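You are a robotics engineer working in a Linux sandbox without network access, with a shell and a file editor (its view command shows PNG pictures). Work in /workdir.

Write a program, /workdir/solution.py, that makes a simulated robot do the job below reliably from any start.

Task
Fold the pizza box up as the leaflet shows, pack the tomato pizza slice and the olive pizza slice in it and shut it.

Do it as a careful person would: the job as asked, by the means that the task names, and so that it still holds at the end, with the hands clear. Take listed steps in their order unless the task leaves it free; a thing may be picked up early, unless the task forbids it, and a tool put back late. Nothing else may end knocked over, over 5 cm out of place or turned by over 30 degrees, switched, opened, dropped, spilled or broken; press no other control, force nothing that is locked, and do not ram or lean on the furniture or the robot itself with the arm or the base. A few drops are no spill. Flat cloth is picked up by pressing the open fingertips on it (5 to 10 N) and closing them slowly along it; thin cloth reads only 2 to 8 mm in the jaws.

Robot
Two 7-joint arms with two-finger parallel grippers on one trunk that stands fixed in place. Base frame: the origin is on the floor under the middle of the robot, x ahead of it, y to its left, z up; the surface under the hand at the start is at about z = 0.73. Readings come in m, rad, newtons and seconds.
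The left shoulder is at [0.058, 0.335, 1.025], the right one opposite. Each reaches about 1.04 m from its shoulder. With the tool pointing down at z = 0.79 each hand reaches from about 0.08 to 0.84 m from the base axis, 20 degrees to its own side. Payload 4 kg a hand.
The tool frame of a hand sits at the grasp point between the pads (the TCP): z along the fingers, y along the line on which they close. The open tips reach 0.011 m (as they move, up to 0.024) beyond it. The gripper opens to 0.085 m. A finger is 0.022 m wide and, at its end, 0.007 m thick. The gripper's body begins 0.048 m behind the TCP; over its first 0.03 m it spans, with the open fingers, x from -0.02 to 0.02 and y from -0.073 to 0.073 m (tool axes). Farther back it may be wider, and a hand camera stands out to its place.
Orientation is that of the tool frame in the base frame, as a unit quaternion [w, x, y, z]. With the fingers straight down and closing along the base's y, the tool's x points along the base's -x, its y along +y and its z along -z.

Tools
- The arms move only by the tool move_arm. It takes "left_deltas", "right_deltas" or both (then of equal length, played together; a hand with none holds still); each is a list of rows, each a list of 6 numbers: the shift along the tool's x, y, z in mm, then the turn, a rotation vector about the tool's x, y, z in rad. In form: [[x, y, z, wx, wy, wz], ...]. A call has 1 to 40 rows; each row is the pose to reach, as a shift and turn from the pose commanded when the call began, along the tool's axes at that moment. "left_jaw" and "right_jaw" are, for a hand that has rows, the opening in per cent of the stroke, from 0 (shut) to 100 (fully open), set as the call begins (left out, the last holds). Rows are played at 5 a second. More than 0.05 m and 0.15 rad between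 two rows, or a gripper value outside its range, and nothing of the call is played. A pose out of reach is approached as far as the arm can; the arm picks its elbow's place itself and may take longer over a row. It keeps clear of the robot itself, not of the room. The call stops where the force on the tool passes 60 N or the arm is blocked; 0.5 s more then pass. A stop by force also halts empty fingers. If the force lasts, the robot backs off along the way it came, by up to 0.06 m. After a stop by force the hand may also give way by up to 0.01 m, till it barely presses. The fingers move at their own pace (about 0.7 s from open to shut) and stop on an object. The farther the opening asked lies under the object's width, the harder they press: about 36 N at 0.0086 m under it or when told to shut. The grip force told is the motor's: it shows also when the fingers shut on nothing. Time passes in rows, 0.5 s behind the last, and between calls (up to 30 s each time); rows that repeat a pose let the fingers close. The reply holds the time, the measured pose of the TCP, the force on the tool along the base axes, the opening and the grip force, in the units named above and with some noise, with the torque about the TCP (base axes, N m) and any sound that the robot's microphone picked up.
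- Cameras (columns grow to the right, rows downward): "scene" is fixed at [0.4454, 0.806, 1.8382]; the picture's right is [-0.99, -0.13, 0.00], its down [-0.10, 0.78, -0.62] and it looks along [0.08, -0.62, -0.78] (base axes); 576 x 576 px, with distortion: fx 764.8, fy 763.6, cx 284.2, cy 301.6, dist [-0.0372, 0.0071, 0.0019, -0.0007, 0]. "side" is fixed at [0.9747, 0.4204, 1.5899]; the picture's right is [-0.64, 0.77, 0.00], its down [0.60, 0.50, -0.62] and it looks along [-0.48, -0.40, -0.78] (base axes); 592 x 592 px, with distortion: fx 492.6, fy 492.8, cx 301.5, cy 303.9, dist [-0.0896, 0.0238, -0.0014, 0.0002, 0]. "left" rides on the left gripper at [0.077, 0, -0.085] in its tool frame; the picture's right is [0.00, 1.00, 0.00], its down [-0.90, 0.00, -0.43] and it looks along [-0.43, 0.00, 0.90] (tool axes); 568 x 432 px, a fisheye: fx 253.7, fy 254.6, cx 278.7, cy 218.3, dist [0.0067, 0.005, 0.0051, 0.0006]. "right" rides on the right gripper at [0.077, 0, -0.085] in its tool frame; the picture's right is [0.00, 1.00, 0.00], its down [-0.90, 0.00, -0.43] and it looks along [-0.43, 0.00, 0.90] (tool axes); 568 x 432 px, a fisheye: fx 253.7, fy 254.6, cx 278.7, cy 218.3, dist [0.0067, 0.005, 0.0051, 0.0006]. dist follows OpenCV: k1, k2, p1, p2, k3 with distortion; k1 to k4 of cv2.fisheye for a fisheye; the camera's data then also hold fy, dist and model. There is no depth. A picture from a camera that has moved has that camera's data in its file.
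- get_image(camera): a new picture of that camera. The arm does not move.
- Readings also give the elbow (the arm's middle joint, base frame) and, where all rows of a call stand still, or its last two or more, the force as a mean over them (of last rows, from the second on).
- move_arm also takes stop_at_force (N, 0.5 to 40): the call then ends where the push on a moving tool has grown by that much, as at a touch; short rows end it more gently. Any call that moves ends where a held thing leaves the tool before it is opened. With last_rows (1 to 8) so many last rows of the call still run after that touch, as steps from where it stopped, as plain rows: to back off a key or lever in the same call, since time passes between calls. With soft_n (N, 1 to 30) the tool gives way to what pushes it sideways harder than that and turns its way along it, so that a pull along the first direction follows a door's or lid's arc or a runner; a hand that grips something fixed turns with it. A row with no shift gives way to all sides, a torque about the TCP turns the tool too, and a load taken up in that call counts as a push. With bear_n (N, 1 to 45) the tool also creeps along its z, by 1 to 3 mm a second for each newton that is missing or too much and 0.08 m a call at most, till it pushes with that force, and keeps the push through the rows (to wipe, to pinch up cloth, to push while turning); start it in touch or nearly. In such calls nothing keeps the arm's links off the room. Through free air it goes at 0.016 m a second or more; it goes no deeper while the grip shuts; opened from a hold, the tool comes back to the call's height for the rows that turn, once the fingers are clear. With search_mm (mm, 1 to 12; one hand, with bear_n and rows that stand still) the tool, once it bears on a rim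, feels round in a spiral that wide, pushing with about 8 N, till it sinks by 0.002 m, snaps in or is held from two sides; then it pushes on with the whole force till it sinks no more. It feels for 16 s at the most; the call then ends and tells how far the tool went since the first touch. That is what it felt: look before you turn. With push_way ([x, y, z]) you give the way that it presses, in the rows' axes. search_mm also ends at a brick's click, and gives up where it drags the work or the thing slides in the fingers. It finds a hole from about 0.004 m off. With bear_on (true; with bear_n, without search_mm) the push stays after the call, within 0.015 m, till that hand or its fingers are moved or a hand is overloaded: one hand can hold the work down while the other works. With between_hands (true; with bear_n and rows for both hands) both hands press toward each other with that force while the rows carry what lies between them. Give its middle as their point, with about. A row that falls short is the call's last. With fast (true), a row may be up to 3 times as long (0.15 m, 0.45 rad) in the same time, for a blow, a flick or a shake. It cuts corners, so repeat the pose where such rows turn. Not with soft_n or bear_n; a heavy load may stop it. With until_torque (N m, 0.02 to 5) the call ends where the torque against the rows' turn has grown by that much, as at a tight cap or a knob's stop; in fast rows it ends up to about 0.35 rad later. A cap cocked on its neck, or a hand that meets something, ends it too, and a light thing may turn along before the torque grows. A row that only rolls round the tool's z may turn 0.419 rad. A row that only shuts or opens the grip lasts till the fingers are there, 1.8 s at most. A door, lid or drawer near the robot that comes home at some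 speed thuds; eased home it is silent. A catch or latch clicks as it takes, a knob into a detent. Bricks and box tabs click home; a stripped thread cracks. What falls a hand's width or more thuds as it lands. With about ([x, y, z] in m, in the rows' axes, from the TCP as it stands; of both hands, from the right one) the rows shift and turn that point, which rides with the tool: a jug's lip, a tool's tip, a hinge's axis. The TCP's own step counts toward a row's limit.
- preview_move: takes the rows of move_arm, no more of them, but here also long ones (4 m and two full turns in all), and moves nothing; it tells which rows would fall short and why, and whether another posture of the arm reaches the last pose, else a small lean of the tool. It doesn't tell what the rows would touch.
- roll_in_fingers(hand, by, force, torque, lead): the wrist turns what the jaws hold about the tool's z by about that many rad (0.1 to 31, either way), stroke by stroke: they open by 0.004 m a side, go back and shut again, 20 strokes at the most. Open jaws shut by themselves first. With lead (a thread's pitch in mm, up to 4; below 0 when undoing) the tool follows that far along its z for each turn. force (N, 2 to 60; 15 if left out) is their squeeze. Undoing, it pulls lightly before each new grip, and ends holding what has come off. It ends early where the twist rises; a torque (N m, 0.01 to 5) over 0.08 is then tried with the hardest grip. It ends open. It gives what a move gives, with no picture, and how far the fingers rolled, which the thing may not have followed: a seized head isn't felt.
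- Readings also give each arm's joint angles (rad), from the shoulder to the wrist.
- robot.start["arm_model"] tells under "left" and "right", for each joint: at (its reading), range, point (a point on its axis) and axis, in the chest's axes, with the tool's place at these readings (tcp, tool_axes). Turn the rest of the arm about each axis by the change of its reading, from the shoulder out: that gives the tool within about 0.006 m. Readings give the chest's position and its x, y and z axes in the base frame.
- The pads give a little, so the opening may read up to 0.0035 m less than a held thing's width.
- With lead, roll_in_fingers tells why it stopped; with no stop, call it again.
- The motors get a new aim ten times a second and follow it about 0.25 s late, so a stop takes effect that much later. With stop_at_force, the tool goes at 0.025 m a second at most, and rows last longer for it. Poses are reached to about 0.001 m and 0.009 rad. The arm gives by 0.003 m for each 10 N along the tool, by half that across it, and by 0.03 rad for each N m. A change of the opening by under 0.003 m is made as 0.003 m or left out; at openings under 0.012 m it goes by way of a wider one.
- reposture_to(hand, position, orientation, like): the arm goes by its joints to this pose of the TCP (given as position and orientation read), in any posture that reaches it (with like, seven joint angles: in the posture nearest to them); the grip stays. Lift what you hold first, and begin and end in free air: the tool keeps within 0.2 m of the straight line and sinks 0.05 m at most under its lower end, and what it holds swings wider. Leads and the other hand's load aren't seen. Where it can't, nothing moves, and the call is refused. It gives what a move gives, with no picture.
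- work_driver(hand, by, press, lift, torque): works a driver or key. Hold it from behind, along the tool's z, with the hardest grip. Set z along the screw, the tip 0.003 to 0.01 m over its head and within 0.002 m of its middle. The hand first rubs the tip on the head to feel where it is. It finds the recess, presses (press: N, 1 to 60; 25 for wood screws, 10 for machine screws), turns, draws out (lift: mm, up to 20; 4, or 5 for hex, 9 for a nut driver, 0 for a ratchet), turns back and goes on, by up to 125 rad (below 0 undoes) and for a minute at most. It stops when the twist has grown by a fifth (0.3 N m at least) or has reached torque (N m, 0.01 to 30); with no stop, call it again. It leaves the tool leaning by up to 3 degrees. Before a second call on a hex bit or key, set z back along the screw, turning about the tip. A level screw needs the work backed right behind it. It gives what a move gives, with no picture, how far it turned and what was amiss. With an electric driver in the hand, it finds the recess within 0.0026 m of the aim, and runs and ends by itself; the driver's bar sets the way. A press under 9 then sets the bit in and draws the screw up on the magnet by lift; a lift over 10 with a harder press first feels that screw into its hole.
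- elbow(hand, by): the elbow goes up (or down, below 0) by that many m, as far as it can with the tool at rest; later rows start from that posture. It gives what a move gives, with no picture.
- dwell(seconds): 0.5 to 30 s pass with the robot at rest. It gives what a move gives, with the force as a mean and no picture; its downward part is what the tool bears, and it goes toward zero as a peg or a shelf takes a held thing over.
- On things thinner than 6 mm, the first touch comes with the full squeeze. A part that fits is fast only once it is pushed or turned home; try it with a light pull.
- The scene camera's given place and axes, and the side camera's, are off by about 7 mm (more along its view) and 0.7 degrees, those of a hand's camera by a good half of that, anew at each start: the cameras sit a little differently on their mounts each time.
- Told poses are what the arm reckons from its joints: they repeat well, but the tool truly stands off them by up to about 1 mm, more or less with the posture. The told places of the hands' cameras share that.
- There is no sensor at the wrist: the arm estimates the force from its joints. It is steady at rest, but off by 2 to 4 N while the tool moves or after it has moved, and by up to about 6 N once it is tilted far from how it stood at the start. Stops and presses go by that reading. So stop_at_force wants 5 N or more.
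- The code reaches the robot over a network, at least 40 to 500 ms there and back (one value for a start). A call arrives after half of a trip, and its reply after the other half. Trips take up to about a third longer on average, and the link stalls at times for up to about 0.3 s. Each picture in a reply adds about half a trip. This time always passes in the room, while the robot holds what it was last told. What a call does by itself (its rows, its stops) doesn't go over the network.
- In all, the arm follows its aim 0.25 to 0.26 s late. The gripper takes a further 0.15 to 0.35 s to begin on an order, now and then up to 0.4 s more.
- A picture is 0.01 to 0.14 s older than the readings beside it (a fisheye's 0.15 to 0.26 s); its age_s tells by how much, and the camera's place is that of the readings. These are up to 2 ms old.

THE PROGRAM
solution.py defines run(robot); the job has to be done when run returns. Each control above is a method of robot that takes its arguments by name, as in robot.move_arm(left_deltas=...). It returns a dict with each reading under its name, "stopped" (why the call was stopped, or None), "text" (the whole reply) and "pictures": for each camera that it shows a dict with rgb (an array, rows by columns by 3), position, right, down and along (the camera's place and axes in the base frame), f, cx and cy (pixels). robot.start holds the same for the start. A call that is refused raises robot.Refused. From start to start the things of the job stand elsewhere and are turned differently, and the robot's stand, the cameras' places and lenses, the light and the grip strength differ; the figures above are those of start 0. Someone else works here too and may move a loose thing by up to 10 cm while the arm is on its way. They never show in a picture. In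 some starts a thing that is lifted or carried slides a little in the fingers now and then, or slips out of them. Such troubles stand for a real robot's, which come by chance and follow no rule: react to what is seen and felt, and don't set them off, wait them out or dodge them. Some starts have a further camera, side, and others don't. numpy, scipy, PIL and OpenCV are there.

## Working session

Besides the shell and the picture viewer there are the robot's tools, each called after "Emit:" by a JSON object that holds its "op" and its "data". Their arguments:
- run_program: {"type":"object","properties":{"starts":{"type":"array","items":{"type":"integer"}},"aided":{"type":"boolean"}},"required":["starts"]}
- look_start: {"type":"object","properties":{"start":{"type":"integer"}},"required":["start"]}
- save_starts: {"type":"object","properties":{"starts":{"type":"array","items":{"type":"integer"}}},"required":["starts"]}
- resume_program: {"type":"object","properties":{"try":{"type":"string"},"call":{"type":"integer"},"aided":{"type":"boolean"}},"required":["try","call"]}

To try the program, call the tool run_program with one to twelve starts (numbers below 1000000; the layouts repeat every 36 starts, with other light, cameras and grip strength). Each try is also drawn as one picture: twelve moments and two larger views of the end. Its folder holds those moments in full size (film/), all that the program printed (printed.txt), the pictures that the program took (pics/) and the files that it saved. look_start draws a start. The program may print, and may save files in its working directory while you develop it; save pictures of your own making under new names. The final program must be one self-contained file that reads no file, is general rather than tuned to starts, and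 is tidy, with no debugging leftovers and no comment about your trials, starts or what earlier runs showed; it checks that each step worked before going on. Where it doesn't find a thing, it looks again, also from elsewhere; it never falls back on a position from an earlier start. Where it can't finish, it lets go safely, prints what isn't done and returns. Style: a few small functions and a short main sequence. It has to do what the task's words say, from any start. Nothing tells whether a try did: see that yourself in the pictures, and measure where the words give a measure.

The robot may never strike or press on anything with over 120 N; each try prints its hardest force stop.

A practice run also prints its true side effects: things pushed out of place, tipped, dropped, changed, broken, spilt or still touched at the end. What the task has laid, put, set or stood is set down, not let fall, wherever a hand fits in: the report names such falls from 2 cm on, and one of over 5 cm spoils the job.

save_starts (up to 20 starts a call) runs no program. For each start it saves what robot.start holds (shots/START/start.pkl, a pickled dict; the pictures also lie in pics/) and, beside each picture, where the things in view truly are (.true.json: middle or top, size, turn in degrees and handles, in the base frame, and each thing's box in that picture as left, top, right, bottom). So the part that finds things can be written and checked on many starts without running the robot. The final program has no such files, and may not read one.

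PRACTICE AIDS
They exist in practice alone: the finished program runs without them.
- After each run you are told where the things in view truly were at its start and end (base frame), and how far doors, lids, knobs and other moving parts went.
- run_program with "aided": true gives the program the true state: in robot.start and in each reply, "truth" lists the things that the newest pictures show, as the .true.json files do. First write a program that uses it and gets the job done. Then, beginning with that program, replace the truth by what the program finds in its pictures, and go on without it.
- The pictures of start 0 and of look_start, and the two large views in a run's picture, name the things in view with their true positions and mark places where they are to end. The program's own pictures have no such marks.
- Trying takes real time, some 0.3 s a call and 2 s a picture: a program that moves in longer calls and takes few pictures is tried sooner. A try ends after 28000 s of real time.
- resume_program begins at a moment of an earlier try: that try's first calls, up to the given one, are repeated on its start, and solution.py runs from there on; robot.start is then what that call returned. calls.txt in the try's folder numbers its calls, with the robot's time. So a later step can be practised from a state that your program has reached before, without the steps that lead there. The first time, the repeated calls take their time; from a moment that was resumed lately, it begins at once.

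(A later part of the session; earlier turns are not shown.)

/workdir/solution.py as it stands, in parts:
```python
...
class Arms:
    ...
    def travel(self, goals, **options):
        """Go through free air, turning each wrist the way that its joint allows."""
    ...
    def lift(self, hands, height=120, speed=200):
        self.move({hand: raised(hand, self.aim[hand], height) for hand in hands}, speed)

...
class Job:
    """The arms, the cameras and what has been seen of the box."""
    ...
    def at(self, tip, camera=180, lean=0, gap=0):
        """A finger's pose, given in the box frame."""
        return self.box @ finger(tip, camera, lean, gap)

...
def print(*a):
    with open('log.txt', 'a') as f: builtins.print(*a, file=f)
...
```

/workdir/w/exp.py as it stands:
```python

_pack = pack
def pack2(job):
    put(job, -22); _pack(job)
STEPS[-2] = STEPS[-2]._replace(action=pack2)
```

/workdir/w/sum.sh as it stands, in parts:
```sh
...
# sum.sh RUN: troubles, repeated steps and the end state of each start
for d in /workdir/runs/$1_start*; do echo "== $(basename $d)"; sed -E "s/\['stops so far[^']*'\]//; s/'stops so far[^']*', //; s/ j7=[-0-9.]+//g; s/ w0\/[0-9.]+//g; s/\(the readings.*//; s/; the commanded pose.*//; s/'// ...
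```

View /workdir/w/a.png

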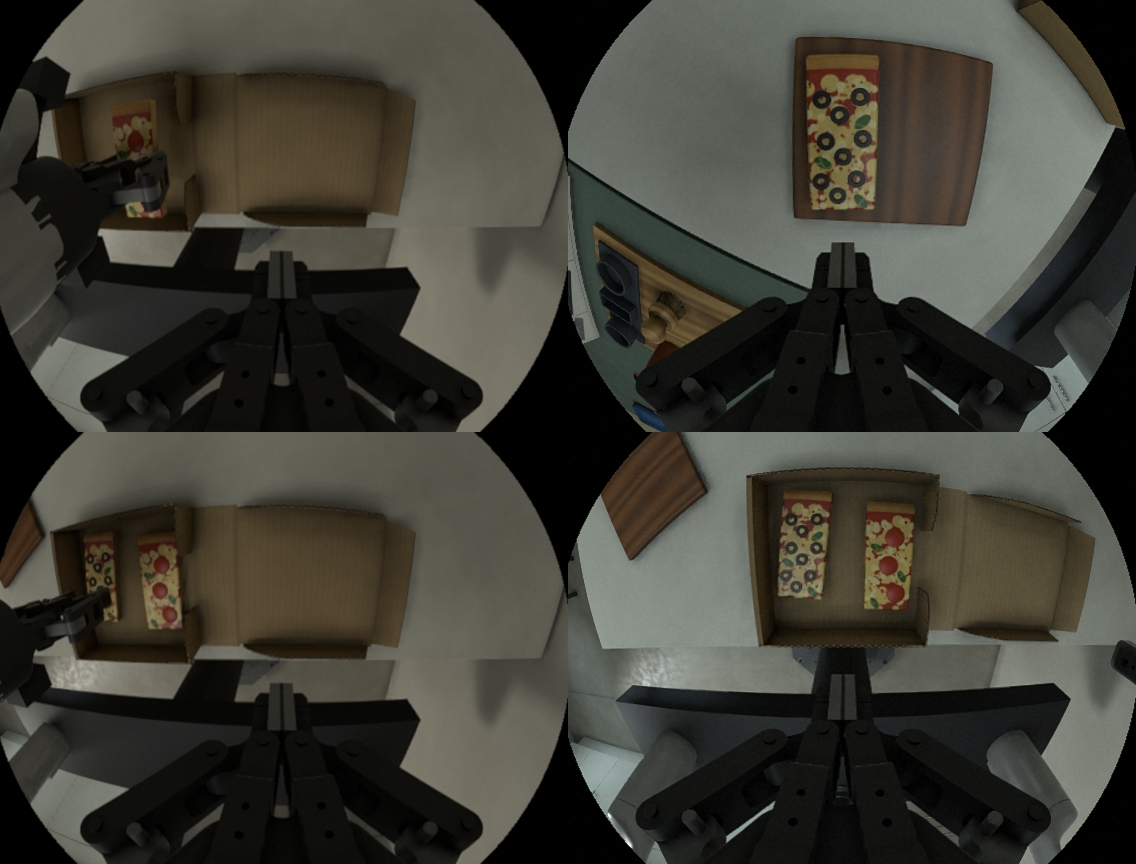

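```bash
cd /workdir; for f in $(grep -l "^  >" runs/*/log.txt); do echo "== $f $(grep -c '^  >' $f)"; done | tail -12; f=$(grep -l "^  >" runs/*/log.txt | tail -1); grep "^  >" $f | cut -c4- | paste - - - | head -20; f=$(grep -l "^  >" runs/*/log.txt | tail -2 | head -1); echo $f; grep "^  >" $f | cut -c4- | paste - - - | head -20
```

```text
== runs/062_start114/log.txt 24
== runs/063_start114/log.txt 52
== runs/064_start114/log.txt 60
== runs/065_start114/log.txt 20
== runs/066_start114/log.txt 72
== runs/067_start114/log.txt 80
== runs/068_start114/log.txt 68
== runs/070_start114/log.txt 72
== runs/072_start153/log.txt 48
== runs/073_start152/log.txt 48
 0 0 57.7 8.85 58.0 49.7/1.6 49.7/1.7	 0 1 58.2 8.85 58.8 49.7/2.1 49.7/2.0	 0 2 58.2 7.85 58.5 51.2/1.4 50.7/1.4
 0 3 57.7 8.85 58.0 49.7/1.7 49.9/1.5	 0 4 58.2 8.85 58.8 50.4/1.5 50.4/2.2	 0 5 58.2 7.85 58.5 !51.2/1.1 51.2/1.1
 0 6 57.7 8.85 58.0 49.9/2.3 49.9/1.6	 0 7 58.2 8.85 58.8 50.4/1.1 50.4/1.1	 0 8 58.2 7.85 58.5 !52.0/0.7 51.5/0.7
 0 9 57.7 8.85 57.7 49.7/1.9 49.7/2.4	 0 10 58.2 8.85 58.5 49.9/1.7 49.9/2.0	 0 11 58.2 7.85 58.8 51.2/1.5 51.2/1.0
 0 12 57.7 8.85 58.5 !49.9/1.6 49.9/0.6	 0 13 58.2 8.85 58.8 50.4/1.2 50.4/1.4	 0 14 58.2 7.85 58.5 48.4/2.2 48.4/1.9
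 0 15 57.7 8.85 58.5 49.9/1.5 49.9/1.3	 0 16 58.2 8.85 58.8 50.4/1.4 50.4/0.8	 0 17 58.2 7.85 58.5 50.7/0.8 50.7/0.6
 0 18 57.7 8.85 57.7 49.1/1.4 49.1/1.0	 0 19 58.2 8.85 58.5 !49.9/1.1 49.9/1.6	 0 20 58.2 7.85 58.0 50.4/1.3 50.4/1.4
 0 21 57.7 8.85 58.5 49.9/1.5 49.9/0.9	 0 22 58.2 8.85 58.0 49.7/1.8 49.7/1.7	 0 23 58.2 7.85 58.5 51.2/0.2 51.2/1.2
 1 0 57.7 8.85 58.0 49.7/2.4 49.7/1.6	 1 1 58.2 8.85 58.5 50.4/2.1 50.4/1.6	 1 2 58.2 7.85 58.5 !51.2/0.9 50.7/0.7
 1 3 57.7 8.85 57.7 49.7/2.1 49.7/1.9	 1 4 58.2 8.85 58.5 49.9/1.3 49.9/1.2	 1 5 58.2 7.85 58.0 50.7/1.3 50.7/1.1
 1 6 57.7 8.85 57.7 49.1/1.9 49.1/2.1	 1 7 58.2 8.85 58.5 49.9/1.7 49.9/1.4	 1 8 58.2 7.85 58.0 50.7/1.5 50.7/1.4
 1 9 57.7 8.85 57.7 49.7/1.8 49.7/2.2	 1 10 58.2 8.85 58.5 49.9/1.6 49.9/2.0	 1 11 58.2 7.85 58.0 50.4/1.7 50.4/0.8
 1 12 57.7 8.85 57.7 !49.7/1.7 49.7/0.8	 1 13 58.2 8.85 58.5 49.9/1.2 49.9/1.5	 1 14 58.2 7.85 58.0 50.4/0.9 50.4/1.0
 1 15 57.7 8.85 58.5 49.9/1.3 49.9/1.5	 1 16 58.2 8.85 58.8 50.4/1.5 50.4/1.1	 1 17 58.2 7.85 58.5 49.7/1.7 49.7/1.1
 1 18 57.7 8.85 57.7 !49.7/0.7 49.1/0.9	 1 19 58.2 8.85 58.0 49.7/1.1 49.7/0.5	 1 20 58.2 7.85 58.8 50.7/1.2 50.7/0.5
 1 21 57.7 8.85 58.0 49.7/2.3 49.7/1.5	 1 22 58.2 8.85 58.8 !50.4/0.0 50.4/0.8	 1 23 58.2 7.85 58.5 50.7/1.0 50.7/0.4
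runs/072_start153/log.txt
 0 0 57.7 8.85 58.3 49.9/1.5 49.9/1.7	 0 1 58.2 8.85 58.8 50.9/0.4 50.4/1.3	 0 2 58.2 7.85 58.3 51.1/1.5 51.1/0.7
 0 3 57.7 8.85 58.1 49.9/2.3 49.9/1.7	 0 4 58.2 8.85 58.8 50.4/1.8 50.4/1.4	 0 5 58.2 7.85 58.3 51.1/1.7 51.1/2.1
 0 6 57.7 8.85 58.1 49.9/2.3 49.9/2.0	 0 7 58.2 8.85 58.8 50.4/1.5 50.4/1.4	 0 8 58.2 7.85 58.3 50.9/1.3 50.9/1.5
 0 9 57.7 8.85 58.1 !56.4/1.5 49.7/1.0	 0 10 58.2 8.85 58.3 49.9/1.3 49.9/1.6	 0 11 58.2 7.85 58.1 50.4/1.2 50.4/1.2
 0 12 57.7 8.85 57.6 !49.2/0.6 49.2/0.8	 0 13 58.2 8.85 58.1 49.7/0.6 49.7/0.8	 0 14 58.2 7.85 58.3 50.9/0.8 50.9/0.3
 0 15 57.7 8.85 57.6 49.2/1.6 49.2/1.0	 0 16 58.2 8.85 58.3 49.7/1.3 49.7/0.9	 0 17 58.2 7.85 58.8 50.9/0.6 50.9/0.6
 0 18 57.7 8.85 58.1 49.2/0.7 49.2/1.2	 0 19 58.2 8.85 58.3 49.7/1.6 49.7/0.7	 0 20 58.2 7.85 58.8 51.1/1.4 50.9/0.5
 0 21 57.7 8.85 58.1 49.7/1.4 49.7/1.2	 0 22 58.2 8.85 58.3 49.9/1.2 49.9/0.9	 0 23 58.2 7.85 58.8 51.1/0.9 51.1/0.3
 1 0 57.7 8.85 58.1 49.9/1.9 49.9/1.5	 1 1 58.2 8.85 58.8 50.4/1.7 50.4/1.1	 1 2 58.2 7.85 58.3 51.1/1.3 51.1/1.0
 1 3 57.7 8.85 58.1 49.7/1.9 49.7/1.4	 1 4 58.2 8.85 58.3 50.4/1.5 50.4/1.7	 1 5 58.2 7.85 58.1 50.9/0.9 50.9/1.5
 1 6 57.7 8.85 57.6 49.7/2.3 49.7/1.8	 1 7 58.2 8.85 58.3 50.4/1.7 50.4/1.8	 1 8 58.2 7.85 58.1 50.9/1.1 50.9/1.4
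 1 9 57.7 8.85 57.6 49.7/2.0 49.7/1.7	 1 10 58.2 8.85 58.3 50.4/1.8 50.4/1.3	 1 11 58.2 7.85 58.1 50.9/1.1 50.9/1.1
 1 12 57.7 8.85 57.6 49.7/2.0 49.7/2.1	 1 13 58.2 8.85 58.3 50.4/1.6 50.4/1.4	 1 14 58.2 7.85 58.1 50.9/1.2 50.9/1.1
 1 15 57.7 8.85 57.6 49.7/1.6 49.7/2.3	 1 16 58.2 8.85 58.3 49.9/1.7 49.9/1.4	 1 17 58.2 7.85 58.1 50.9/0.9 50.9/0.9
 1 18 57.7 8.85 57.6 49.7/2.0 49.7/2.1	 1 19 58.2 8.85 58.3 49.9/1.3 49.9/1.3	 1 20 58.2 7.85 58.1 50.9/0.8 50.9/2.0
 1 21 57.7 8.85 57.6 49.7/2.1 49.7/2.6	 1 22 58.2 8.85 58.3 50.4/2.3 50.4/1.7	 1 23 58.2 7.85 58.1 50.9/1.6 50.9/1.5
```

```bash
cd /workdir; for f in runs/07[4-9]*/log.txt runs/08*/log.txt runs/09*/log.txt; do o=$(grep -E "grip_slice.grip|pick.lift|put.travel|pack.put" $f | grep -oE " w[0-9]+/[0-9.]+" | tr -d '\n'); [ -n "$o" ] && echo "$(echo $f | cut -d/ -f2 | sed s/_start/_/):$o"; done | sed 's/ w5[78]\/0\.[0-9]/ |/g' | cut -c1-110; grep -l "olive\[420, 107" runs/*/log.txt
```

```text
074_157: | w50/2.4 w49/1.0 w49/1.9 w49/1.5 | w50/1.4 w50/2.0 w50/1.7 w50/1.6
074_159: | w50/1.8 w50/1.6 w50/1.5 w50/1.1 | w50/1.8 w50/1.4 w50/1.9 w50/0.9
074_160: | w50/1.7 w50/1.3 w50/1.7 w50/1.8 w50/1.4 | w50/1.7 w50/1.5 w50/1.5 w50/1.1
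074_164: | w49/2.0 w49/1.2 w49/1.2 w49/1.6 w59/0.1 w49/0.9 w49/1.1 w49/1.6 w49/1.4
074_167: | w50/2.2 w50/1.1 w50/1.7 w50/1.9 w50/1.5 | w50/1.4 w52/7.9 w50/1.0 w50/1.9 w50/1.7
074_169: | w49/2.5 w49/1.8 w49/1.4 w49/2.3 | w50/1.5 w50/1.8 w50/1.3 w50/0.9
074_170: | w50/1.6 w50/1.2 w50/1.3 w50/1.9 | w50/1.6 w50/0.9 w50/1.4 w50/2.2
074_173: | w50/1.9 w50/1.1 w50/1.3 w50/1.6 | w50/1.6 w50/1.5 w50/1.2 w50/2.1
074_175: | w50/0.7 w50/0.8 w50/0.9 w50/1.7 | w50/1.7 w50/1.3 w50/1.5 w50/1.7 w50/1.1
074_179: | w50/1.9 w49/1.2 w50/1.4 w50/1.4 | w50/2.4 w50/1.3 w50/1.4 w50/1.3
075_157: | w50/2.2 w50/0.9 w50/1.7 w50/0.5 w50/1.6 | w50/0.9 w50/1.5 w50/1.8 w50/1.2
075_159: | w50/2.1 w50/1.6 w50/1.5 w50/1.6 w50/2.0 | w50/1.4 w49/2.1 w49/1.5 w49/1.4
075_177: | w49/1.8 w49/1.3 w49/1.5 w49/2.0 w49/1.6 | w50/2.5 w49/1.1 w49/1.7 w49/1.2 w50/2.1
076_164: | w49/2.1 w49/1.3 w49/1.9 w49/1.6 w49/1.2 | w49/2.5 w48/1.8 w48/1.7 w49/2.0
076_173: | w50/2.0 w50/1.2 w50/1.3 w50/1.2 | w50/1.7 w50/0.6 w50/1.3 w50/1.1
079_724: | w50/2.2 w50/1.4 w50/0.9 w50/1.7 | w50/1.6 w50/1.4 w50/0.6 w50/1.0
079_727: | w50/1.9 w50/1.7 w50/0.9 w50/1.3 | w50/1.9 w50/1.2 w50/1.4 w50/1.9
079_729: | w50/2.0 w52/7.5 w50/1.0 w50/2.2 | w49/2.6 w48/1.9 w48/2.3 w48/1.7
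080_12: w59/0.1 w49/2.0 w49/1.8 w49/1.4 w49/1.8 w59/0.0 w50/1.3 w50/1.6 w50/1.4 w50/1.3
080_25: | w50/2.4 w49/1.1 w49/1.1 w49/1.4 w50/2.9 | w50/1.7 w50/1.0 w50/1.1 w50/1.0
080_4: | w50/1.8 w50/2.1 w50/1.1 w50/1.3 | w50/1.8 w50/2.0 w50/1.1 w50/1.1
080_6: w59/0.1 w49/1.9 w49/1.4 w49/1.4 w49/1.9 | w50/1.6 w50/0.9 w50/1.3 w50/2.0
080_724: | w50/1.6 w50/1.3 w50/1.7 w50/2.3 | w50/1.5 w50/1.6 w50/1.3 w50/1.4
090_4: w50/1.3 w50/1.3
091_363: | w50/1.5 w50/0.7 w50/1.0 w50/1.0 | w50/1.7 w50/1.7 w50/1.6 w50/1.8
091_366: | w50/0.9 w50/1.5 w50/1.0 w50/1.8 | w50/1.9 w50/1.0 w50/1.5 w50/1.5
091_372: | w50/2.0 w49/1.5 w49/1.5 w50/2.1 | w50/1.9 w49/1.3 w49/1.5 w50/1.9
091_378: | w50/1.6 w50/0.9 w50/1.6 w50/1.2 | w50/2.2 w50/1.2 w50/0.7 w50/1.4
091_388: | w50/2.1 w49/1.5 w49/1.5 w49/1.4 | w49/1.9 w49/1.7 w49/1.7 w49/2.0
091_724: | w50/1.6 w50/1.0 w50/0.8 w50/1.2 | w50/1.5 w50/1.8 w50/1.4 w50/1.2
091_729: | w50/1.4 w50/1.4 w50/0.6 w50/1.1 | w50/1.7 w50/1.6 w50/1.5 w50/2.2 w50/1.5
091_736: | w50/2.1 w50/1.8 w50/1.5 w50/1.2 | w50/1.7 w50/1.4 w50/1.6 w50/1.1
091_742: | w50/2.1 w49/1.4 w49/1.8 w50/1.7 w50/2.3 | w50/1.8 w49/1.9 w49/1.6 w49/1.9
091_751: | w50/1.4 w50/1.4 w50/1.0 w50/1.9 | w50/1.1 w50/0.7 w50/0.4 w50/0.7 w50/1.8
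096_1012: | w50/1.9 w50/1.4 w50/1.5 w50/1.7 w59/0.1 w49/1.4 w49/1.3 w49/1.3 w49/1.3
097_1008: | w50/2.2 w50/0.9 w50/1.3 w50/0.9 | w50/1.9 w50/1.1 w50/1.1 w50/1.3
097_1022: | w50/1.5 w50/1.6 w50/1.6 w50/1.6 | w50/2.2 w50/1.7 w50/0.9 w50/2.4
097_1042: | w50/1.6 w50/0.9 w50/1.3 w50/1.0 | w50/1.9 w50/1.0 w50/1.8 w50/1.9
099_1045: | w47/3.0 w47/2.6 w47/2.9 w47/3.1 | w46/3.9 w46/3.8 w46/3.1 w46/4.2
runs/058_start138/log.txt
```

```bash
cd /workdir; for r in 074_start167 079_start729; do echo == $r; grep -B2 -A4 "pick.lift.*w52" runs/$r/log.txt | sed -E 's/ j7=[-0-9.]+//' | cut -c1-150; done; echo == 058_138; grep -B7 -A2 "olive\[420, 107" runs/058_start138/log.txt | sed -E 's/ j7=[-0-9.]+//' | cut -c1-170; for r in 062 064 066 067 070; do echo == $r; grep "^  >" runs/${r}_start114/log.txt | cut -c4- | head -9 | paste - - - | cut -c1-230; done
```

```text
== 074_start167
 296 t632 grip_slice.grip l F[2, 0, 0] w58/0.0  
 297 t635 grip_slice.grip l F[2, 1, 2] w50/1.4  
 298 t636 pick.lift l F[2, 2, -2] w52/7.9 olive[529, 224, 808, 123, 0] 
!299 t638 put.travel l F[0, 2, 0] w50/1.0 olive[439, 106, 797, 151, 0] ['stopped in row 8 (left hand): the held thing left the tool; the commanded pos
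 300 t641 put.travel l F[-2, 3, 0] w50/1.9 olive[344, -20, 794, 180, 0] 
-301 confirm [-0.6  0.4  0.1] 255
!302 t646 pack.put l F[1, 3, -1] w50/1.7 olive[346, -20, 742, 180, 0] ["stopped in row 13 (left hand): the force on the tool changed by as much as was
== 079_start729
 281 t596 grip_slice.grip l F[-1, -2, 0] w58/0.1  
 282 t599 grip_slice.grip l F[-1, -3, 2] w50/2.0  
 283 t600 pick.lift l F[-1, -2, -1] w52/7.5 tomato[475, 140, 807, 193, 0] 
 284 t604 put.travel l F[-2, -2, -2] w50/1.0 tomato[342, -110, 802, 180, 0] 
-285 confirm [-1.   0.4  0.2] 225
 286 t608 pack.put l F[-1, -2, 1] w50/2.2 tomato[342, -110, 740, 180, 0] 
 287 t610 put.grip l F[0, -3, -1] w58/0.1  
== 058_138
-  slices [([445.0, 183.0, 126.0], 1.22)]
 295 t676 pick.travel l F[2, 0, 0] w70/0.1  
 296 t677 pack.pick l F[2, 0, 0] w70/0.1  
!297 t680 pack.pick l F[1, -1, 0] w70/0.4  ["stopped in row 9 (left hand): the force on the tool changed by as much as was asked; the commanded pose now lies on the row's
 298 t681 pack.pick l F[2, -2, 1] w70/0.1  
 299 t684 pick.grip l F[2, -2, 3] w46/4.1  
 300 t685 pick.lift l F[1, 0, -2] w46/3.4 olive[445, 182, 808, 306, 0] 
!301 t687 put.travel l F[1, 0, 0] w48/0.0 box[391, -43, 731, 179, 0] olive[420, 107, 747, 329, 10] ['stopped in row 6 (left hand): the held thing left the tool; the comma
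 302 t689 put.travel l F[3, -1, 1] w48/0.0  
 303 t691 still_held.grip l F[2, 0, 2] w44/0.1  
== 062
 0 0 60:60.4/0.0 56:56.4/0.0 52:50.3/1.8 48:47.9/2.6 wait:47.9/2.5	 0 1 60:60.0/0.0 56:55.9/0.1 52:52.0/0.7 48:48.8/2.1 wait:48.8/2.6	 0 2 60:60.9/0.2 56:55.6/0.0 52:52.0/0.7 48:48.8/2.9 wait:48.8/2.5 44:45.2/5.2
 0 3 60:60.0/0.1 56:55.9/0.0 52:52.4/1.2 48:48.8/2.7 wait:48.8/2.9	 0 4 60:60.9/0.1 56:56.8/0.0 52:50.8/1.3 48:48.5/2.4 wait:48.5/3.0	 0 5 60:60.0/0.1 56:55.9/0.0 52:52.4/0.6 48:48.8/2.5 wait:48.8/2.2 44:45.2/5.1
 0 6 60:60.0/0.0 56:55.9/0.2 52:52.4/0.2 48:48.8/2.2 wait:48.8/1.8	 0 7 60:60.0/0.0 56:55.9/0.0 52:52.4/0.6 48:48.8/1.7 wait:48.8/2.3	 0 8 60:60.9/0.0 56:56.8/0.1 52:50.3/1.0 48:47.9/2.4 wait:47.9/2.5 44:45.6/4.8
== 064
 0 0 [-1.9 -0.9  1.6] 13.8 57:57.6/0.0 53:54.1/0.6 49.5:50.3/1.6 up:50.0/1.2	 0 1 [ 0.8  1.  -1.6] 13.7 57:57.1/0.2 53:53.2/0.5 49.5:50.0/1.4	 0 2 [-1.8  0.7  0.3] 14.0 57:56.8/0.0 53:53.2/0.9 49.5:47.3/3.0
 0 3 [-0.5  0.7 -0.4] 15.7 57:56.8/0.2 53:53.2/0.5 49.5:49.6/2.2 up:49.6/0.7	 0 4 [ 3.7  0.8 -0.5] 14.2 57:57.6/0.1 53:53.6/0.6 49.5:50.0/1.2	 0 5 [-1.2  0.   2. ] 16.2 57:56.8/0.1 53:53.2/0.7 49.5:50.0/2.0
 0 6 [-1.5  1.9 -0.1] 15.9 57:57.6/0.0 53:54.1/0.8 49.5:50.3/1.5 up:50.0/0.6	 0 7 [-3.1 -1.7 -1.5] 16.6 57:57.1/0.0 53:53.2/0.1 49.5:50.0/1.9	 0 8 [1.4 1.5 0.7] 14.9 57:57.6/0.1 53:54.1/0.8 49.5:50.3/1.6
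== 066
 0 0 52:50.8/1.2 up:50.8/1.0 z779	 0 1 52:50.3/1.7	 0 2 52:52.4/0.3 50.4:50.3/1.1
 0 3 52:52.9/0.7 50.9:50.8/0.4	 0 4 52:52.0/1.0 50.0:50.0/0.7	 0 5 52:52.4/0.6 50.4:50.8/0.9
 0 6 52:52.0/0.2 50.0:50.3/0.7 up:50.3/0.6 z778	 0 7 52:52.4/0.5 50.4:50.8/0.4	 0 8 52:52.9/0.4 50.9:51.7/0.5
== 067
 0 0 50:49.1/1.5 up:48.8/1.8 z767/768	 0 1 50:50.3/2.0	 0 2 50:50.8/1.2
 0 3 50:50.0/1.5	 0 4 50:50.8/2.0	 0 5 50:49.1/2.3 up:48.8/2.2 z767/768
 0 6 50:50.3/1.2	 0 7 50:50.3/1.4	 0 8 50:47.6/2.9 up:47.6/2.6 z767/768
== 070
 0 0 58.8 48.8/2.2	 0 1 58.5 50.0/1.9	 0 2 58.0 49.6/2.3
 0 3 58.5 50.0/2.0	 0 4 58.0 49.6/2.8	 0 5 58.5 50.0/2.0
 0 6 58.0 49.6/1.9	 0 7 58.5 50.0/1.4	 0 8 58.8 50.3/1.9
```

```bash
cd /workdir; python3 w/mk.py final; cat >> solution.py <<'E'


def run(robot):
    job = Job(robot); arms = job.arms; job.place = np.array([392., -9.5, 179.4])
    def show(tag):
        r = arms.reading; t = r.get('truth') or []
        t = t['things'] if isinstance(t, dict) else t
        print(tag, 't%.1f w%.1f f%.1f' % (r['t'], r['left_gripper_width'] * 1000, r['left_grasp_force']), np.round(r['left_position'], 3), r.get('stopped'),
              [(np.round(x['centre'], 3).tolist(), x['tilt']) for x in t if x['name'].startswith('olive')])
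    play = arms.play
    def spy(*a):
        s = play(*a); show('move'); return s
    arms.play = spy
    show('start')
    arms.lift(["left"], 70, 70)
    arms.travel({"left": job.at((0, -22, 68), gap=50)}, speed=120)
E
```

```text
(no output)
```

Emit:
{"op": "resume_program", "data": {"try": "098_start1045", "call": 314, "aided": true}}

```text
start 1045: the program ran to its end; ended at 696 s after 2 calls; force stops 0; side effects: olive slice is still touched; picture: runs/100_start1045/film.png
truly, at the start (base frame, m): pizza box middle [0.456, -0.074, 0.731], turned 167.0 degrees; tomato pizza slice middle [0.486, 0.243, 0.75], turned 113.0 degrees; pizza box inside top [0.456, -0.076, 0.732], turned 167.0 degrees; olive pizza slice middle [0.565, 0.279, 0.75], turned 118.0 degrees; serving board middle [0.525, 0.261, 0.736], turned 25.0 degrees; bottle pump middle [0.601, 0.57, 0.796], turned 0.0 degrees; pizza box back wall middle [0.43, -0.192, 0.731], turned to -0.0 degrees (shut 90.0, open 0.0); pizza box right side middle [0.342, -0.049, 0.731], turned to 0.0 degrees (shut 90.0, open 0.0); pizza box left side middle [0.57, -0.1, 0.731], turned to 0.0 degrees (shut 90.0, open 0.0); pizza box front wall middle [0.482, 0.043, 0.731], turned to -0.0 degrees (shut 90.0, open 0.0); pizza box right back ear middle [0.316, -0.166, 0.731], turned to 0.0 degrees (shut 90.0, open 0.0); pizza box left back ear middle [0.544, -0.217, 0.731], turned to 0.0 degrees (shut 90.0, open 0.0); pizza box wall top middle [0.489, 0.071, 0.731], turned to -0.0 degrees (shut 90.0, open 0.0); pizza box right front ear middle [0.369, 0.07, 0.731], turned to -0.0 degrees (shut 90.0, open 0.0); pizza box left front ear middle [0.597, 0.019, 0.731], turned to -0.0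 degrees (shut 90.0, open 0.0); pizza box inner wall middle [0.495, 0.098, 0.731], turned to -0.0 degrees (shut 90.0, open 0.0)
truly, at the end (base frame, m): pizza box middle [0.39, -0.012, 0.731], turned 179.0 degrees; tomato pizza slice middle [0.391, -0.062, 0.74], turned 179.0 degrees; pizza box inside top [0.39, -0.013, 0.732], turned 179.0 degrees; olive pizza slice middle [0.393, 0.012, 0.799], turned 179.0 degrees; pizza box wall top middle [0.391, 0.081, 0.783], turned to 94.3 degrees (shut 90.0, open 0.0); pizza box inner wall middle [0.391, 0.078, 0.757], turned to 84.9 degrees (shut 90.0, open 0.0); pizza box front wall middle [0.391, 0.083, 0.757], turned to 89.5 degrees (shut 90.0, open 0.0); pizza box left front ear middle [0.452, 0.08, 0.757], turned to 89.6 degrees (shut 90.0, open 0.0); pizza box left side middle [0.481, -0.013, 0.757], turned to 89.8 degrees (shut 90.0, open 0.0); pizza box right front ear middle [0.329, 0.081, 0.757], turned to 89.6 degrees (shut 90.0, open 0.0); pizza box right side middle [0.299, -0.011, 0.757], turned to 89.8 degrees (shut 90.0, open 0.0); pizza box left back ear middle [0.452, -0.104, 0.757], turned to 92.4 degrees (shut 90.0, open 0.0); pizza box right back ear middle [0.326, -0.102, 0.757], turned to 92.1 degrees (shut 90.0, open 0.0); pizza box back wall middle [0.389, -0.133, 0.731], turned to 0.0 degrees (shut 90.0, open 0.0); pizza box right lid wing middle [0.301, -0.253, 0.752], turned to 93.4 degrees (shut 90.0, open 0.0); pizza box lid middle [0.387, -0.25, 0.731], turned to -0.0 degrees (shut 90.0, open 0.0)
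truly, parts that move: pizza box back wall turns from 90 (shut) to 0 (open) degrees: -0 at the start, -4.1 to 77.4 on the way, 0 at the end; pizza box right side turns from 90 (shut) to 0 (open) degrees: 0 at the start, 0 to 148.3 on the way, 89.8 at the end; pizza box left side turns from 90 (shut) to 0 (open) degrees: 0 at the start, 0 to 149.1 on the way, 89.8 at the end; pizza box front wall turns from 90 (shut) to 0 (open) degrees: -0 at the start, -0.1 to 90.9 on the way, 89.5 at the end; pizza box right back ear turns from 90 (shut) to 0 (open) degrees: 0 at the start, -25.9 to 155.9 on the way, 92.1 at the end; pizza box left back ear turns from 90 (shut) to 0 (open) degrees: 0 at the start, -27.7 to 157.1 on the way, 92.4 at the end; pizza box wall top turns from 90 (shut) to 0 (open) degrees: -0 at the start, -0 to 98 on the way, 94.3 at the end; pizza box right front ear turns from 90 (shut) to 0 (open) degrees: -0 at the start, -26 to 168.1 on the way, 89.6 at the end
start t690.5 w47.6 f3.0 [0.565 0.28  0.767] None [([0.565, 0.279, 0.75], 0)]
move t692.3 w47.6 f2.7 [0.565 0.28  0.823] None [([0.565, 0.279, 0.807], 0)]
move t696.1 w47.2 f3.0 [0.393 0.012 0.82 ] None [([0.394, 0.012, 0.799], 0)]
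```

```bash
cd /workdir && python3 w/mk.py final && cmp solution.py w/final_098.py && echo same && wc -l solution.py && ls p w | head -100
```

```text
same
1160 solution.py
p:
a_geo.py
b_vis.py
c_vis.py
d_arm.py
e_job.py
f_steps.py

w:
a.png
b.png
chk.py
core.py
cstat.py
dbg.py
dry.py
e1.py
e2.py
e3.py
e4.py
e5.py
e6.py
e7.py
e8.py
ed.py
ends077.png
ev.py
exp.py
exp_grip.py
exp_nudge.py
exp_way.py
final_095.py
final_098.py
jp.py
kin.py
lay.py
leaf.py
lg.sh
lib.py
m_scene_0.png
m_scene_1.png
m_scene_2.png
m_side_0.png
m_side_1.png
m_side_2.png
mk.py
mont.py
off.py
ov.py
p379.png
p_049
p_054
p_071
p_076
p_078
p_091
p_095
q.py
rp.py
sl.py
st.py
sum.sh
summ.py
t1.py
tv.py
tv2.py
tv3.py
tv4.py
tv5.py
tv6.py
tv7.py
x.py
```

```bash
cd /workdir && sed -n 1,420p solution.py
```

```text
"""Fold a pizza box, pack two slices in it and shut it.

The hands' cameras find the blank by fitting its outline, folded as far as it has got, to their
pictures. One hand holds the card down while the other folds a panel. After each step the hinges'
angles are measured the same way, and the step is done again if it has not worked.

Lengths are in mm, angles in degrees, poses are 4 x 4 matrices. The box frame has its origin on
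the table under the middle of the base, Y toward the lid and Z up. The box is folded with its
lid to the robot's right, so that X points at the robot.
"""
import re
from collections import namedtuple
from contextlib import suppress
from functools import partial
from itertools import product

import cv2
import numpy as np
from scipy.optimize import least_squares
from scipy.spatial.transform import Rotation

TABLE = 730.0
IN_FRONT, BENCH_END = np.array([450.0, -150, 180]), 450  # where the search for things is centred, and ends in y
HANDS = ("left", "right")
X, Y, Z = np.eye(3)


class Trouble(Exception):
    """A step cannot go on as planned."""


# ---------------------------------------------------------------- geometry

def sin(degrees):
    return np.sin(np.radians(degrees))


def cos(degrees):
    return np.cos(np.radians(degrees))


def wrap(degrees, lowest=-180, period=360):
    return (degrees - lowest) % period + lowest


def shift(offset):
    pose = np.eye(4)
    pose[:3, 3] = offset
    return pose


def turn(degrees):
    """The pose turned by a rotation vector."""
    pose = np.eye(4)
    pose[:3, :3] = cv2.Rodrigues(np.radians(degrees, dtype=float))[0]
    return pose


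def turn_of(pose):
    return np.degrees(Rotation.from_matrix(pose[:3, :3]).as_rotvec())


def apply(pose, points):
    return np.asarray(points) @ pose[:3, :3].T + pose[:3, 3]


def on_table(x, y, yaw):
    return shift((x, y, TABLE)) @ turn(yaw * Z)


def finger(tip, camera=180, lean=0, gap=0):
    """The tool's pose with its finger ends at `tip`, its camera toward the azimuth `camera`,
    the hand leaning toward +Y by `lean` and the jaws open by `gap`."""
    overhang = np.sqrt(57.15 ** 2 - (gap / 2 - 5.4) ** 2) - 32.4
    return shift(tip) @ turn(-lean * X) @ turn(camera * Z) @ turn(180 * X) @ shift(-overhang * Z)


# ---------------------------------------------------------------- the blank

Panel = namedtuple("Panel", "parent hinge outward outline")
FRONT_HINGE, BACK_HINGE, LID_HINGE, FLAP_HINGE = -94.6, 94.7, 146.7, 328.2  # along Y


def strip(parent, y0, half0, y1, half1):
    """A panel that lies across the blank's middle line, hinged at y0."""
    outline = [(-half0, y0), (half0, y0), (half1, y1), (-half1, y1)]
    return Panel(parent, y0 * Y, np.sign(y1 - y0) * Y, np.array(outline, float))


def blank():
    panels = {"base": strip(None, FRONT_HINGE, 91, BACK_HINGE, 91),
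              "front wall": strip("base", FRONT_HINGE, 90, -146.8, 90),
              "wall top": strip("front wall", -146.8, 89, -151.4, 89),
              "inner wall": strip("wall top", -151.4, 88, -201.5, 85),
              "back wall": strip("base", BACK_HINGE, 90, LID_HINGE, 90),
              "lid": strip("back wall", LID_HINGE, 87.3, FLAP_HINGE, 87.3),
              "flap": strip("lid", FLAP_HINGE, 82, 372.4, 71)}
    side = np.array([(91, -92.2), (142, -92.2), (142, 92.2), (91, 92.2)])
    ear = np.array([(92, 92.2), (140.7, 92.2), (140.7, 129), (131, 149.6), (92, 149.6)])
    wing = np.array([(87.3, 151), (103, 159), (115, 171), (124, 186), (131, 203), (131, 305.5), (87.3, 324)])
    for name, s in (("near", 1), ("far", -1)):
        panels[f"{name} side"] = Panel("base", 91 * s * X, s * X, side * (s, 1))
        panels[f"{name} wing"] = Panel("lid", 87.3 * s * X, s * X, wing * (s, 1))
        for end, t in (("back", 1), ("front", -1)):
            panels[f"{name} {end} ear"] = Panel(f"{name} side", 92.2 * t * Y, t * Y, ear * (s, t) - (0, 1))
    return panels


PANELS = blank()


def folded(frame, angles):
    """The corners of every panel in the base frame, with the hinges at these angles."""
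    poses, corners = {None: frame @ shift(0.75 * Z)}, []
    for name, panel in PANELS.items():
        poses[name] = poses[panel.parent]
        if angles.get(name):
            fold = turn(angles[name] * np.cross(panel.outward, Z))
            poses[name] = poses[name] @ shift(panel.hinge) @ fold @ shift(-panel.hinge)
        corners.append(panel.outline @ poses[name][:3, :2].T + poses[name][:3, 3])
    return corners


# ---------------------------------------------------------------- seeing

CARD_TINT = 0.42  # by how much log(red / blue) of the card lies above that of the table
FOLDS = (90, 100, 80, 70, 60, 50, 40, 30, 20, 0, -12, -24)


def table_tint(picture):
    """The tint that is frequent in the picture together with the tint of card."""
    rgb = cv2.GaussianBlur(picture["rgb"].astype(np.float32), (0, 0), 1.5)
    rgb = rgb[rgb.min(2) > 30]
    counts, bins = np.histogram(np.log(rgb[:, 0] / rgb[:, 2]), np.arange(-0.3, 1.3, 0.02))
    counts, apart = np.convolve(counts, [1, 2, 3, 2, 1], "same"), round(CARD_TINT / 0.02)
    return bins[np.argmax(counts[:-apart] * counts[apart:].astype(float))] + 0.01


class View:
    """A picture of a hand's camera. `tint` is 0 on the table and 1 on card."""

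    def __init__(self, hand, picture, mount, white):
        self.hand, self.picture, self.white = hand, picture, white
        self.told = shift(1000 * np.array(picture["position"]))
        self.told[:3, :3] = Rotation.from_matrix(
            np.column_stack([picture[axis] for axis in ("right", "down", "along")])).as_matrix()
        self.camera = self.mounted(mount)
        self.rgb = cv2.GaussianBlur(picture["rgb"].astype(np.float32), (0, 0), 0.7) + 1
        down, across = np.indices(self.rgb.shape[:2])
        down, across = (down - picture["cy"]) / picture["f"], abs(across - picture["cx"]) / picture["f"]
        self.rgb[(down > 0.27) | (down > 0.07) & (across < 0.16)] = np.nan
        self.tint = np.minimum((np.log(self.rgb[..., 0] / self.rgb[..., 2]) - white) / CARD_TINT, 1)
        self.tint[~(self.rgb.max(2) > 22)] = np.nan

    def mounted(self, mount):
        return self.told @ shift(mount[:3]) @ turn(mount[3:])

    def sample(self, image, xy, z=TABLE):
        """The image's values at a two-dimensional array of places on a level plane."""
        rays = apply(np.linalg.inv(self.camera), np.dstack([xy, np.full(xy.shape[:2], z)]))
        radius = np.hypot(rays[..., 0], rays[..., 1]) + 1e-9
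        angle = np.arctan2(radius, rays[..., 2])
        scale = angle * np.polyval([*self.picture["dist"][::-1], 1], angle ** 2) / radius
        u = self.picture["f"] * scale * rays[..., 0] + self.picture["cx"]
        v = self.picture["fy"] * scale * rays[..., 1] + self.picture["cy"]
        u[angle > 1.15] = -9
        return cv2.remap(image, np.float32(u), np.float32(v), cv2.INTER_LINEAR, borderValue=[np.nan] * 4)

    def evidence(self, xy):
        """+1 where card is seen, -1 where the table is, 0 where neither."""
        return np.nan_to_num(np.clip(4 * self.sample(self.tint, xy) - 2, -1, 1))

    def steepness(self, xy):
        """1 straight under the camera, less where it sees the table at a slant."""
        height = self.camera[2, 3] - TABLE
        return height / np.hypot(height, np.linalg.norm(xy - self.camera[:2, 3], axis=-1))


def cast(camera, points):
    """Where the rays from a camera through these points meet the table."""
    eye = camera[:3, 3]
    return eye[:2] + (points[:, :2] - eye[:2]) * (eye[2] - TABLE) / np.maximum(eye[2] - points[:, 2:], 10)


def grid(middle, half, step):
    """Places in a square; the rows run along y."""
    offsets = np.arange(-half, half + step / 2, step)
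    return np.dstack(np.meshgrid(middle[0] + offsets, middle[1] + offsets))


def paint(polygons, places):
    """1 at the places of a grid that these polygons cover."""
    mask, step = np.zeros(places.shape[:2], np.float32), places[0, 1, 0] - places[0, 0, 0]
    for polygon in polygons:
        cv2.fillConvexPoly(mask, np.int32((polygon - places[0, 0]) / step * 16), 1, shift=4)
    return mask


def silhouette(view, place, angles):
    return [cast(view.camera, corners) for corners in folded(on_table(*place), angles)]


def best_match(evidence, places, templates):
    """The score and the (x, y, yaw) at which one of the templates, given by yaw, fits best."""
    best = (-np.inf, None)
    for yaw, template in templates:
        scores = cv2.filter2D(evidence, -1, template, borderType=cv2.BORDER_CONSTANT)
        index = np.unravel_index(scores.argmax(), scores.shape)
        if scores[index] > best[0]:
            best = (scores[index], np.array([*places[index], yaw]))
    return best


def search_box(views, place, angles, yaws):
    """The box's rough place, from where its silhouette covers the most card and the least table."""
    places = grid(place[:2], 600, 5)
    evidence = np.float32(sum(view.evidence(places) for view in views))

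    def template(yaw):
        mask = sum(paint(silhouette(view, (*place[:2], yaw), angles), grid(place[:2], 400, 5)) for view in views)
        return 1.5 * mask - 0.5 * cv2.dilate(mask, np.ones((7, 7)))
    return best_match(evidence, places, ((yaw, template(yaw)) for yaw in yaws))[1]


def search_angles(views, place, angles, names):
    """The angles, with those of the named hinges chosen to explain the views best; upright ones win a tie."""
    places = grid(apply(on_table(*place), 85 * Y), 400, 2.5)
    evidence = [view.evidence(places) * view.steepness(places) ** 3 for view in views]
    candidates = [{**angles, **dict(zip(names, folds))} for folds in product(FOLDS, repeat=len(names))]
    scores = np.array([sum((paint(silhouette(view, place, candidate), places) * seen).sum()
                           for view, seen in zip(views, evidence)) for candidate in candidates])
    return candidates[np.argmax(scores > scores.max() - 8)]


def rim():
    """Points along the edges of all panels: each lies a share of the way between two corners."""
    rows, first = [], 0
    for panel in PANELS.values():
        for i, corner in enumerate(panel.outline):
            j = (i + 1) % len(panel.outline)
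            count = int(np.linalg.norm(panel.outline[j] - corner) / 7)
            rows += [(first + i, first + j, (k + 1) / (count + 1)) for k in range(count)]
        first += len(panel.outline)
    start, end, share = np.array(rows).T
    return start.astype(int), end.astype(int), share[:, None]


def rim_points(corners, which=slice(None), table=rim()):
    start, end, share = (column[which] for column in table)
    corners = np.vstack(corners)
    along = corners[end] - corners[start]
    return corners[start] + share * along, along


def find_edges(view, place, angles, reach):
    """Where the card's edge is seen within `reach` of the silhouette.

    Returns the indices of the rim points, their outward normals and the edge in the camera's frame."""
    corners = folded(on_table(*place), angles)
    points, along = rim_points(corners)
    flat = cast(view.camera, points)
    normal = (cast(view.camera, points + along / 100) - flat)[:, ::-1] * (1, -1)
    normal /= np.linalg.norm(normal, axis=1, keepdims=True) + 1e-9
    places = grid(np.mean(flat, axis=0), 500, 2)
    mask = paint(silhouette(view, place, angles), places)

    def covered(distance):
        cells = np.rint((flat + distance * normal - places[0, 0]) / 2).astype(int).clip(0, len(mask) - 1)
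        return mask[cells[:, 1], cells[:, 0]] > 0
    normal[covered(5)] *= -1
    which = np.flatnonzero(covered(-5) & ~covered(5) & ~covered(9))
    offsets = np.arange(-reach - 4, reach + 4.1, 0.5)
    profile = view.sample(view.tint, flat[which, None] + offsets[:, None] * normal[which, None])
    means = np.lib.stride_tricks.sliding_window_view(profile, 8, axis=1).mean(2)
    inner, outer = means[:, :-9], means[:, 9:]
    drop = np.where((inner > 0.5) & (outer < 0.5), inner - outer, 0)
    weight = np.clip(drop - 0.8 * drop.max(1, keepdims=True), 0, None) + 1e-9
    offset = weight @ offsets[8:-8] / weight.sum(1)
    good = (drop.max(1) > 0.4) & (abs(offset) < reach - 1)
    edge = np.c_[flat[which] + offset[:, None] * normal[which], np.full(len(which), TABLE)]
    return which[good], normal[which[good]], apply(np.linalg.inv(view.camera), edge[good])


def fit_box(views, place, angles, reaches=(24, 16, 10, 6), mounts=None):
    """Fit the box's place and bent hinges, and the cameras' `mounts` if given, to the card's edges.

    Returns the place, the angles, the mounts and by how much each edge point misses the fit."""
    names = [name for name in angles if angles[name]]
    first = np.r_[place, 0, [angles[name] for name in names], [0.0] * (12 if mounts else 0)]
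    leeway = np.r_[99, 99, 99, 1, [10] * len(names), [4, 4, 6, 0.5, 0.5, 0.5] * (2 if mounts else 0)]

    def unpack(values):
        return values[:3], {**angles, **dict(zip(names, values[4:]))}, \
            mounts and dict(zip(HANDS, values[-12:].reshape(2, 6)))

    def misses(values, edges):
        place, angles, mounts = unpack(values)
        corners, rows = folded(on_table(*place), angles), []
        for view, (which, normal, edge) in zip(views, edges):
            camera = view.mounted(mounts[view.hand]) if mounts else view.camera
            gap = cast(camera, apply(camera, edge)) - cast(camera, rim_points(corners, which)[0])
            rows.append((gap * normal).sum(1) - values[3])
        return np.concatenate(rows)

    def cost(values, edges, scale):
        miss = misses(values, edges) / scale
        return np.r_[(values - first) / leeway, scale * np.sign(miss) * np.sqrt(np.log1p(miss ** 2))]

    values = first
    for reach in reaches:
        edges = [find_edges(view, *unpack(values)[:2], reach) for view in views]
        values = least_squares(cost, values, args=(edges, reach / 5), x_scale=np.minimum(leeway, 4), max_nfev=20).x
        for view in views if mounts else ():
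            view.camera = view.mounted(unpack(values)[2][view.hand])
    return *unpack(values), abs(misses(values, edges))


Slice = namedtuple("Slice", "place redness")
SLICE = np.array([(-62.5, -27, 0), (62.5, -27, 0), (62.5, 27, 0), (-62.5, 27, 0)])


def slice_mask(place, places, margin=0):
    return paint([apply(on_table(*place), SLICE + margin * np.sign(SLICE))[:, :2]], places)


def slice_templates(yaws, step):
    """For each yaw, weights that give the mean over a slice less the mean around it."""
    for yaw in yaws:
        inner, outer = (slice_mask((0, 0, yaw), grid((0, 0), 84, step), margin) for margin in (-step / 2, 8))
        yield yaw, inner / inner.sum() - (outer - inner) / (outer - inner).sum()


def find_slices(view, middle, half):
    """The slices in a square of the table, told by their toppings' speckles, which are no straight edges."""
    places, found = grid(middle, half + 80, 3), []
    rgb = view.sample(view.rgb, places, TABLE + 22)
    warm = np.uint8((rgb[..., 0] > 1.3 * np.exp(view.white) * rgb[..., 2]) & (places[..., 1] < BENCH_END))
    warm = cv2.erode(cv2.morphologyEx(warm, cv2.MORPH_CLOSE, np.ones((7, 7))), np.ones((7, 7)))
    green = rgb[..., 1] / np.nanpercentile(view.rgb[..., 1], 95)
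    texture = np.sqrt(np.nan_to_num(cv2.cornerMinEigenVal(np.float32(np.nan_to_num(green)), 5)).clip(0))
    speckle = np.clip(texture / 0.04 - 0.5, 0, 1) * warm
    for _ in range(4):
        score, place = best_match(speckle, places, slice_templates(range(0, 180, 9), 3))
        if score < 0.35 or len(found) == 2:
            break
        if np.all(abs(place[:2] - middle) < half):
            found.append(measure_slice(view, place))
            place = found[-1].place
        speckle[slice_mask(place, places, 12) > 0] = 0
    return found


def measure_slice(view, place):
    """Fit a rectangle to the slice's warm colour."""
    places = grid(place[:2], 100, 1)
    rgb = view.sample(view.rgb, places, TABLE + 24)
    warmth = np.nan_to_num(rgb[..., 0] - np.exp(view.white) * rgb[..., 2])
    warmth = cv2.morphologyEx(warmth, cv2.MORPH_CLOSE, cv2.getStructuringElement(cv2.MORPH_ELLIPSE, (17, 17)))
    for spread in (16, 3):
        level = np.median(warmth[slice_mask(place, places, -8) > 0]) + 1
        evidence = np.clip(warmth / level - 0.6, 0, 0.3) * slice_mask(place, places, 24)
        place = best_match(evidence, places, slice_templates(place[2] + np.linspace(-spread, spread, 7), 1))[1]
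    topping = np.nansum(rgb[slice_mask(place, places, -12) > 0], axis=0) + 1
    return Slice(place, topping[0] / topping[1])


def table_edge(views, y):
    """The x of the last long step from dark to bright in front of the robot."""
    places = grid((300, y), 400, 2)[:, 125:245]
    light = np.log(np.vstack([view.sample(view.rgb, places)[..., 0] for view in views]))
    rise = np.ma.median(np.ma.masked_invalid(light[:, 5:] - light[:, :-5]), axis=0).filled(0)
    steps = np.flatnonzero(rise > 0.1)
    if not len(steps):
        raise Trouble("the table's edge is not seen")
    return places[0, steps[-1], 0]


# ---------------------------------------------------------------- moving

LOWEST_AZIMUTH = {"left": 150, "right": -150}  # each wrist turns once round from here
SHOULDERS = {"left": np.array([58, 335, 1025]), "right": np.array([58, -335, 1025])}
REACH, HAND = 705, 330  # from the shoulder to the wrist, and on to the tips
ELBOW_UP = [0.3, 0.3, 0.0, 1.55, 0.0, 1.35, -0.3]


def lean_and_azimuth(hand, pose):
    """How a hand leans from the vertical, as a rotation vector, and where its camera points."""
    axis = np.cross(-Z, pose[:3, 2])
    lean = axis / (np.linalg.norm(axis) + 1e-12) * np.degrees(np.arctan2(np.linalg.norm(axis), -pose[2, 2]))
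    x, y = (turn(-lean) @ pose)[:2, 0]
    return np.r_[lean, wrap(np.degrees(np.arctan2(y, x)), LOWEST_AZIMUTH[hand])]


def overhead(hand, spot, height, camera=0):
    """An upright hand at this height over a spot of the table, or as near to it as the arm reaches."""
    shoulder = SHOULDERS[hand]
    way, reach = spot - shoulder[:2], np.sqrt(REACH ** 2 - (TABLE + height + HAND - shoulder[2]) ** 2)
    return finger((*shoulder[:2] + way * min(1, reach / np.linalg.norm(way)), TABLE + height), camera)


def raised(hand, pose, height):
    """The pose with the fingers about this high over the table, and drawn in if the arm is stretched."""
    arm, up = apply(pose, (24 - HAND) * Z) - SHOULDERS[hand], max(TABLE + height + 24 - pose[2, 3], 0)
    level = np.sqrt(max(np.linalg.norm(arm) - 3, REACH) ** 2 - (arm[2] + up) ** 2)
    return shift((*min(level / np.linalg.norm(arm[:2]) - 1, 0) * arm[:2], up)) @ pose


class Arms:
    """Leads the hands along paths of poses in the base frame."""

    def __init__(self, robot):
        self.robot, self.reading, self.clicks = robot, robot.start, 0
        self.aim = {hand: self.felt(hand) for hand in HANDS}

    def call(self, control, **arguments):
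        try:
            self.reading = getattr(self.robot, control)(**arguments)
        except self.robot.Refused as refusal:
            raise Trouble(refusal) from refusal
        self.clicks += sum(line.count("click") for line in self.reading["text"].split("\n") if "heard" in line)
```

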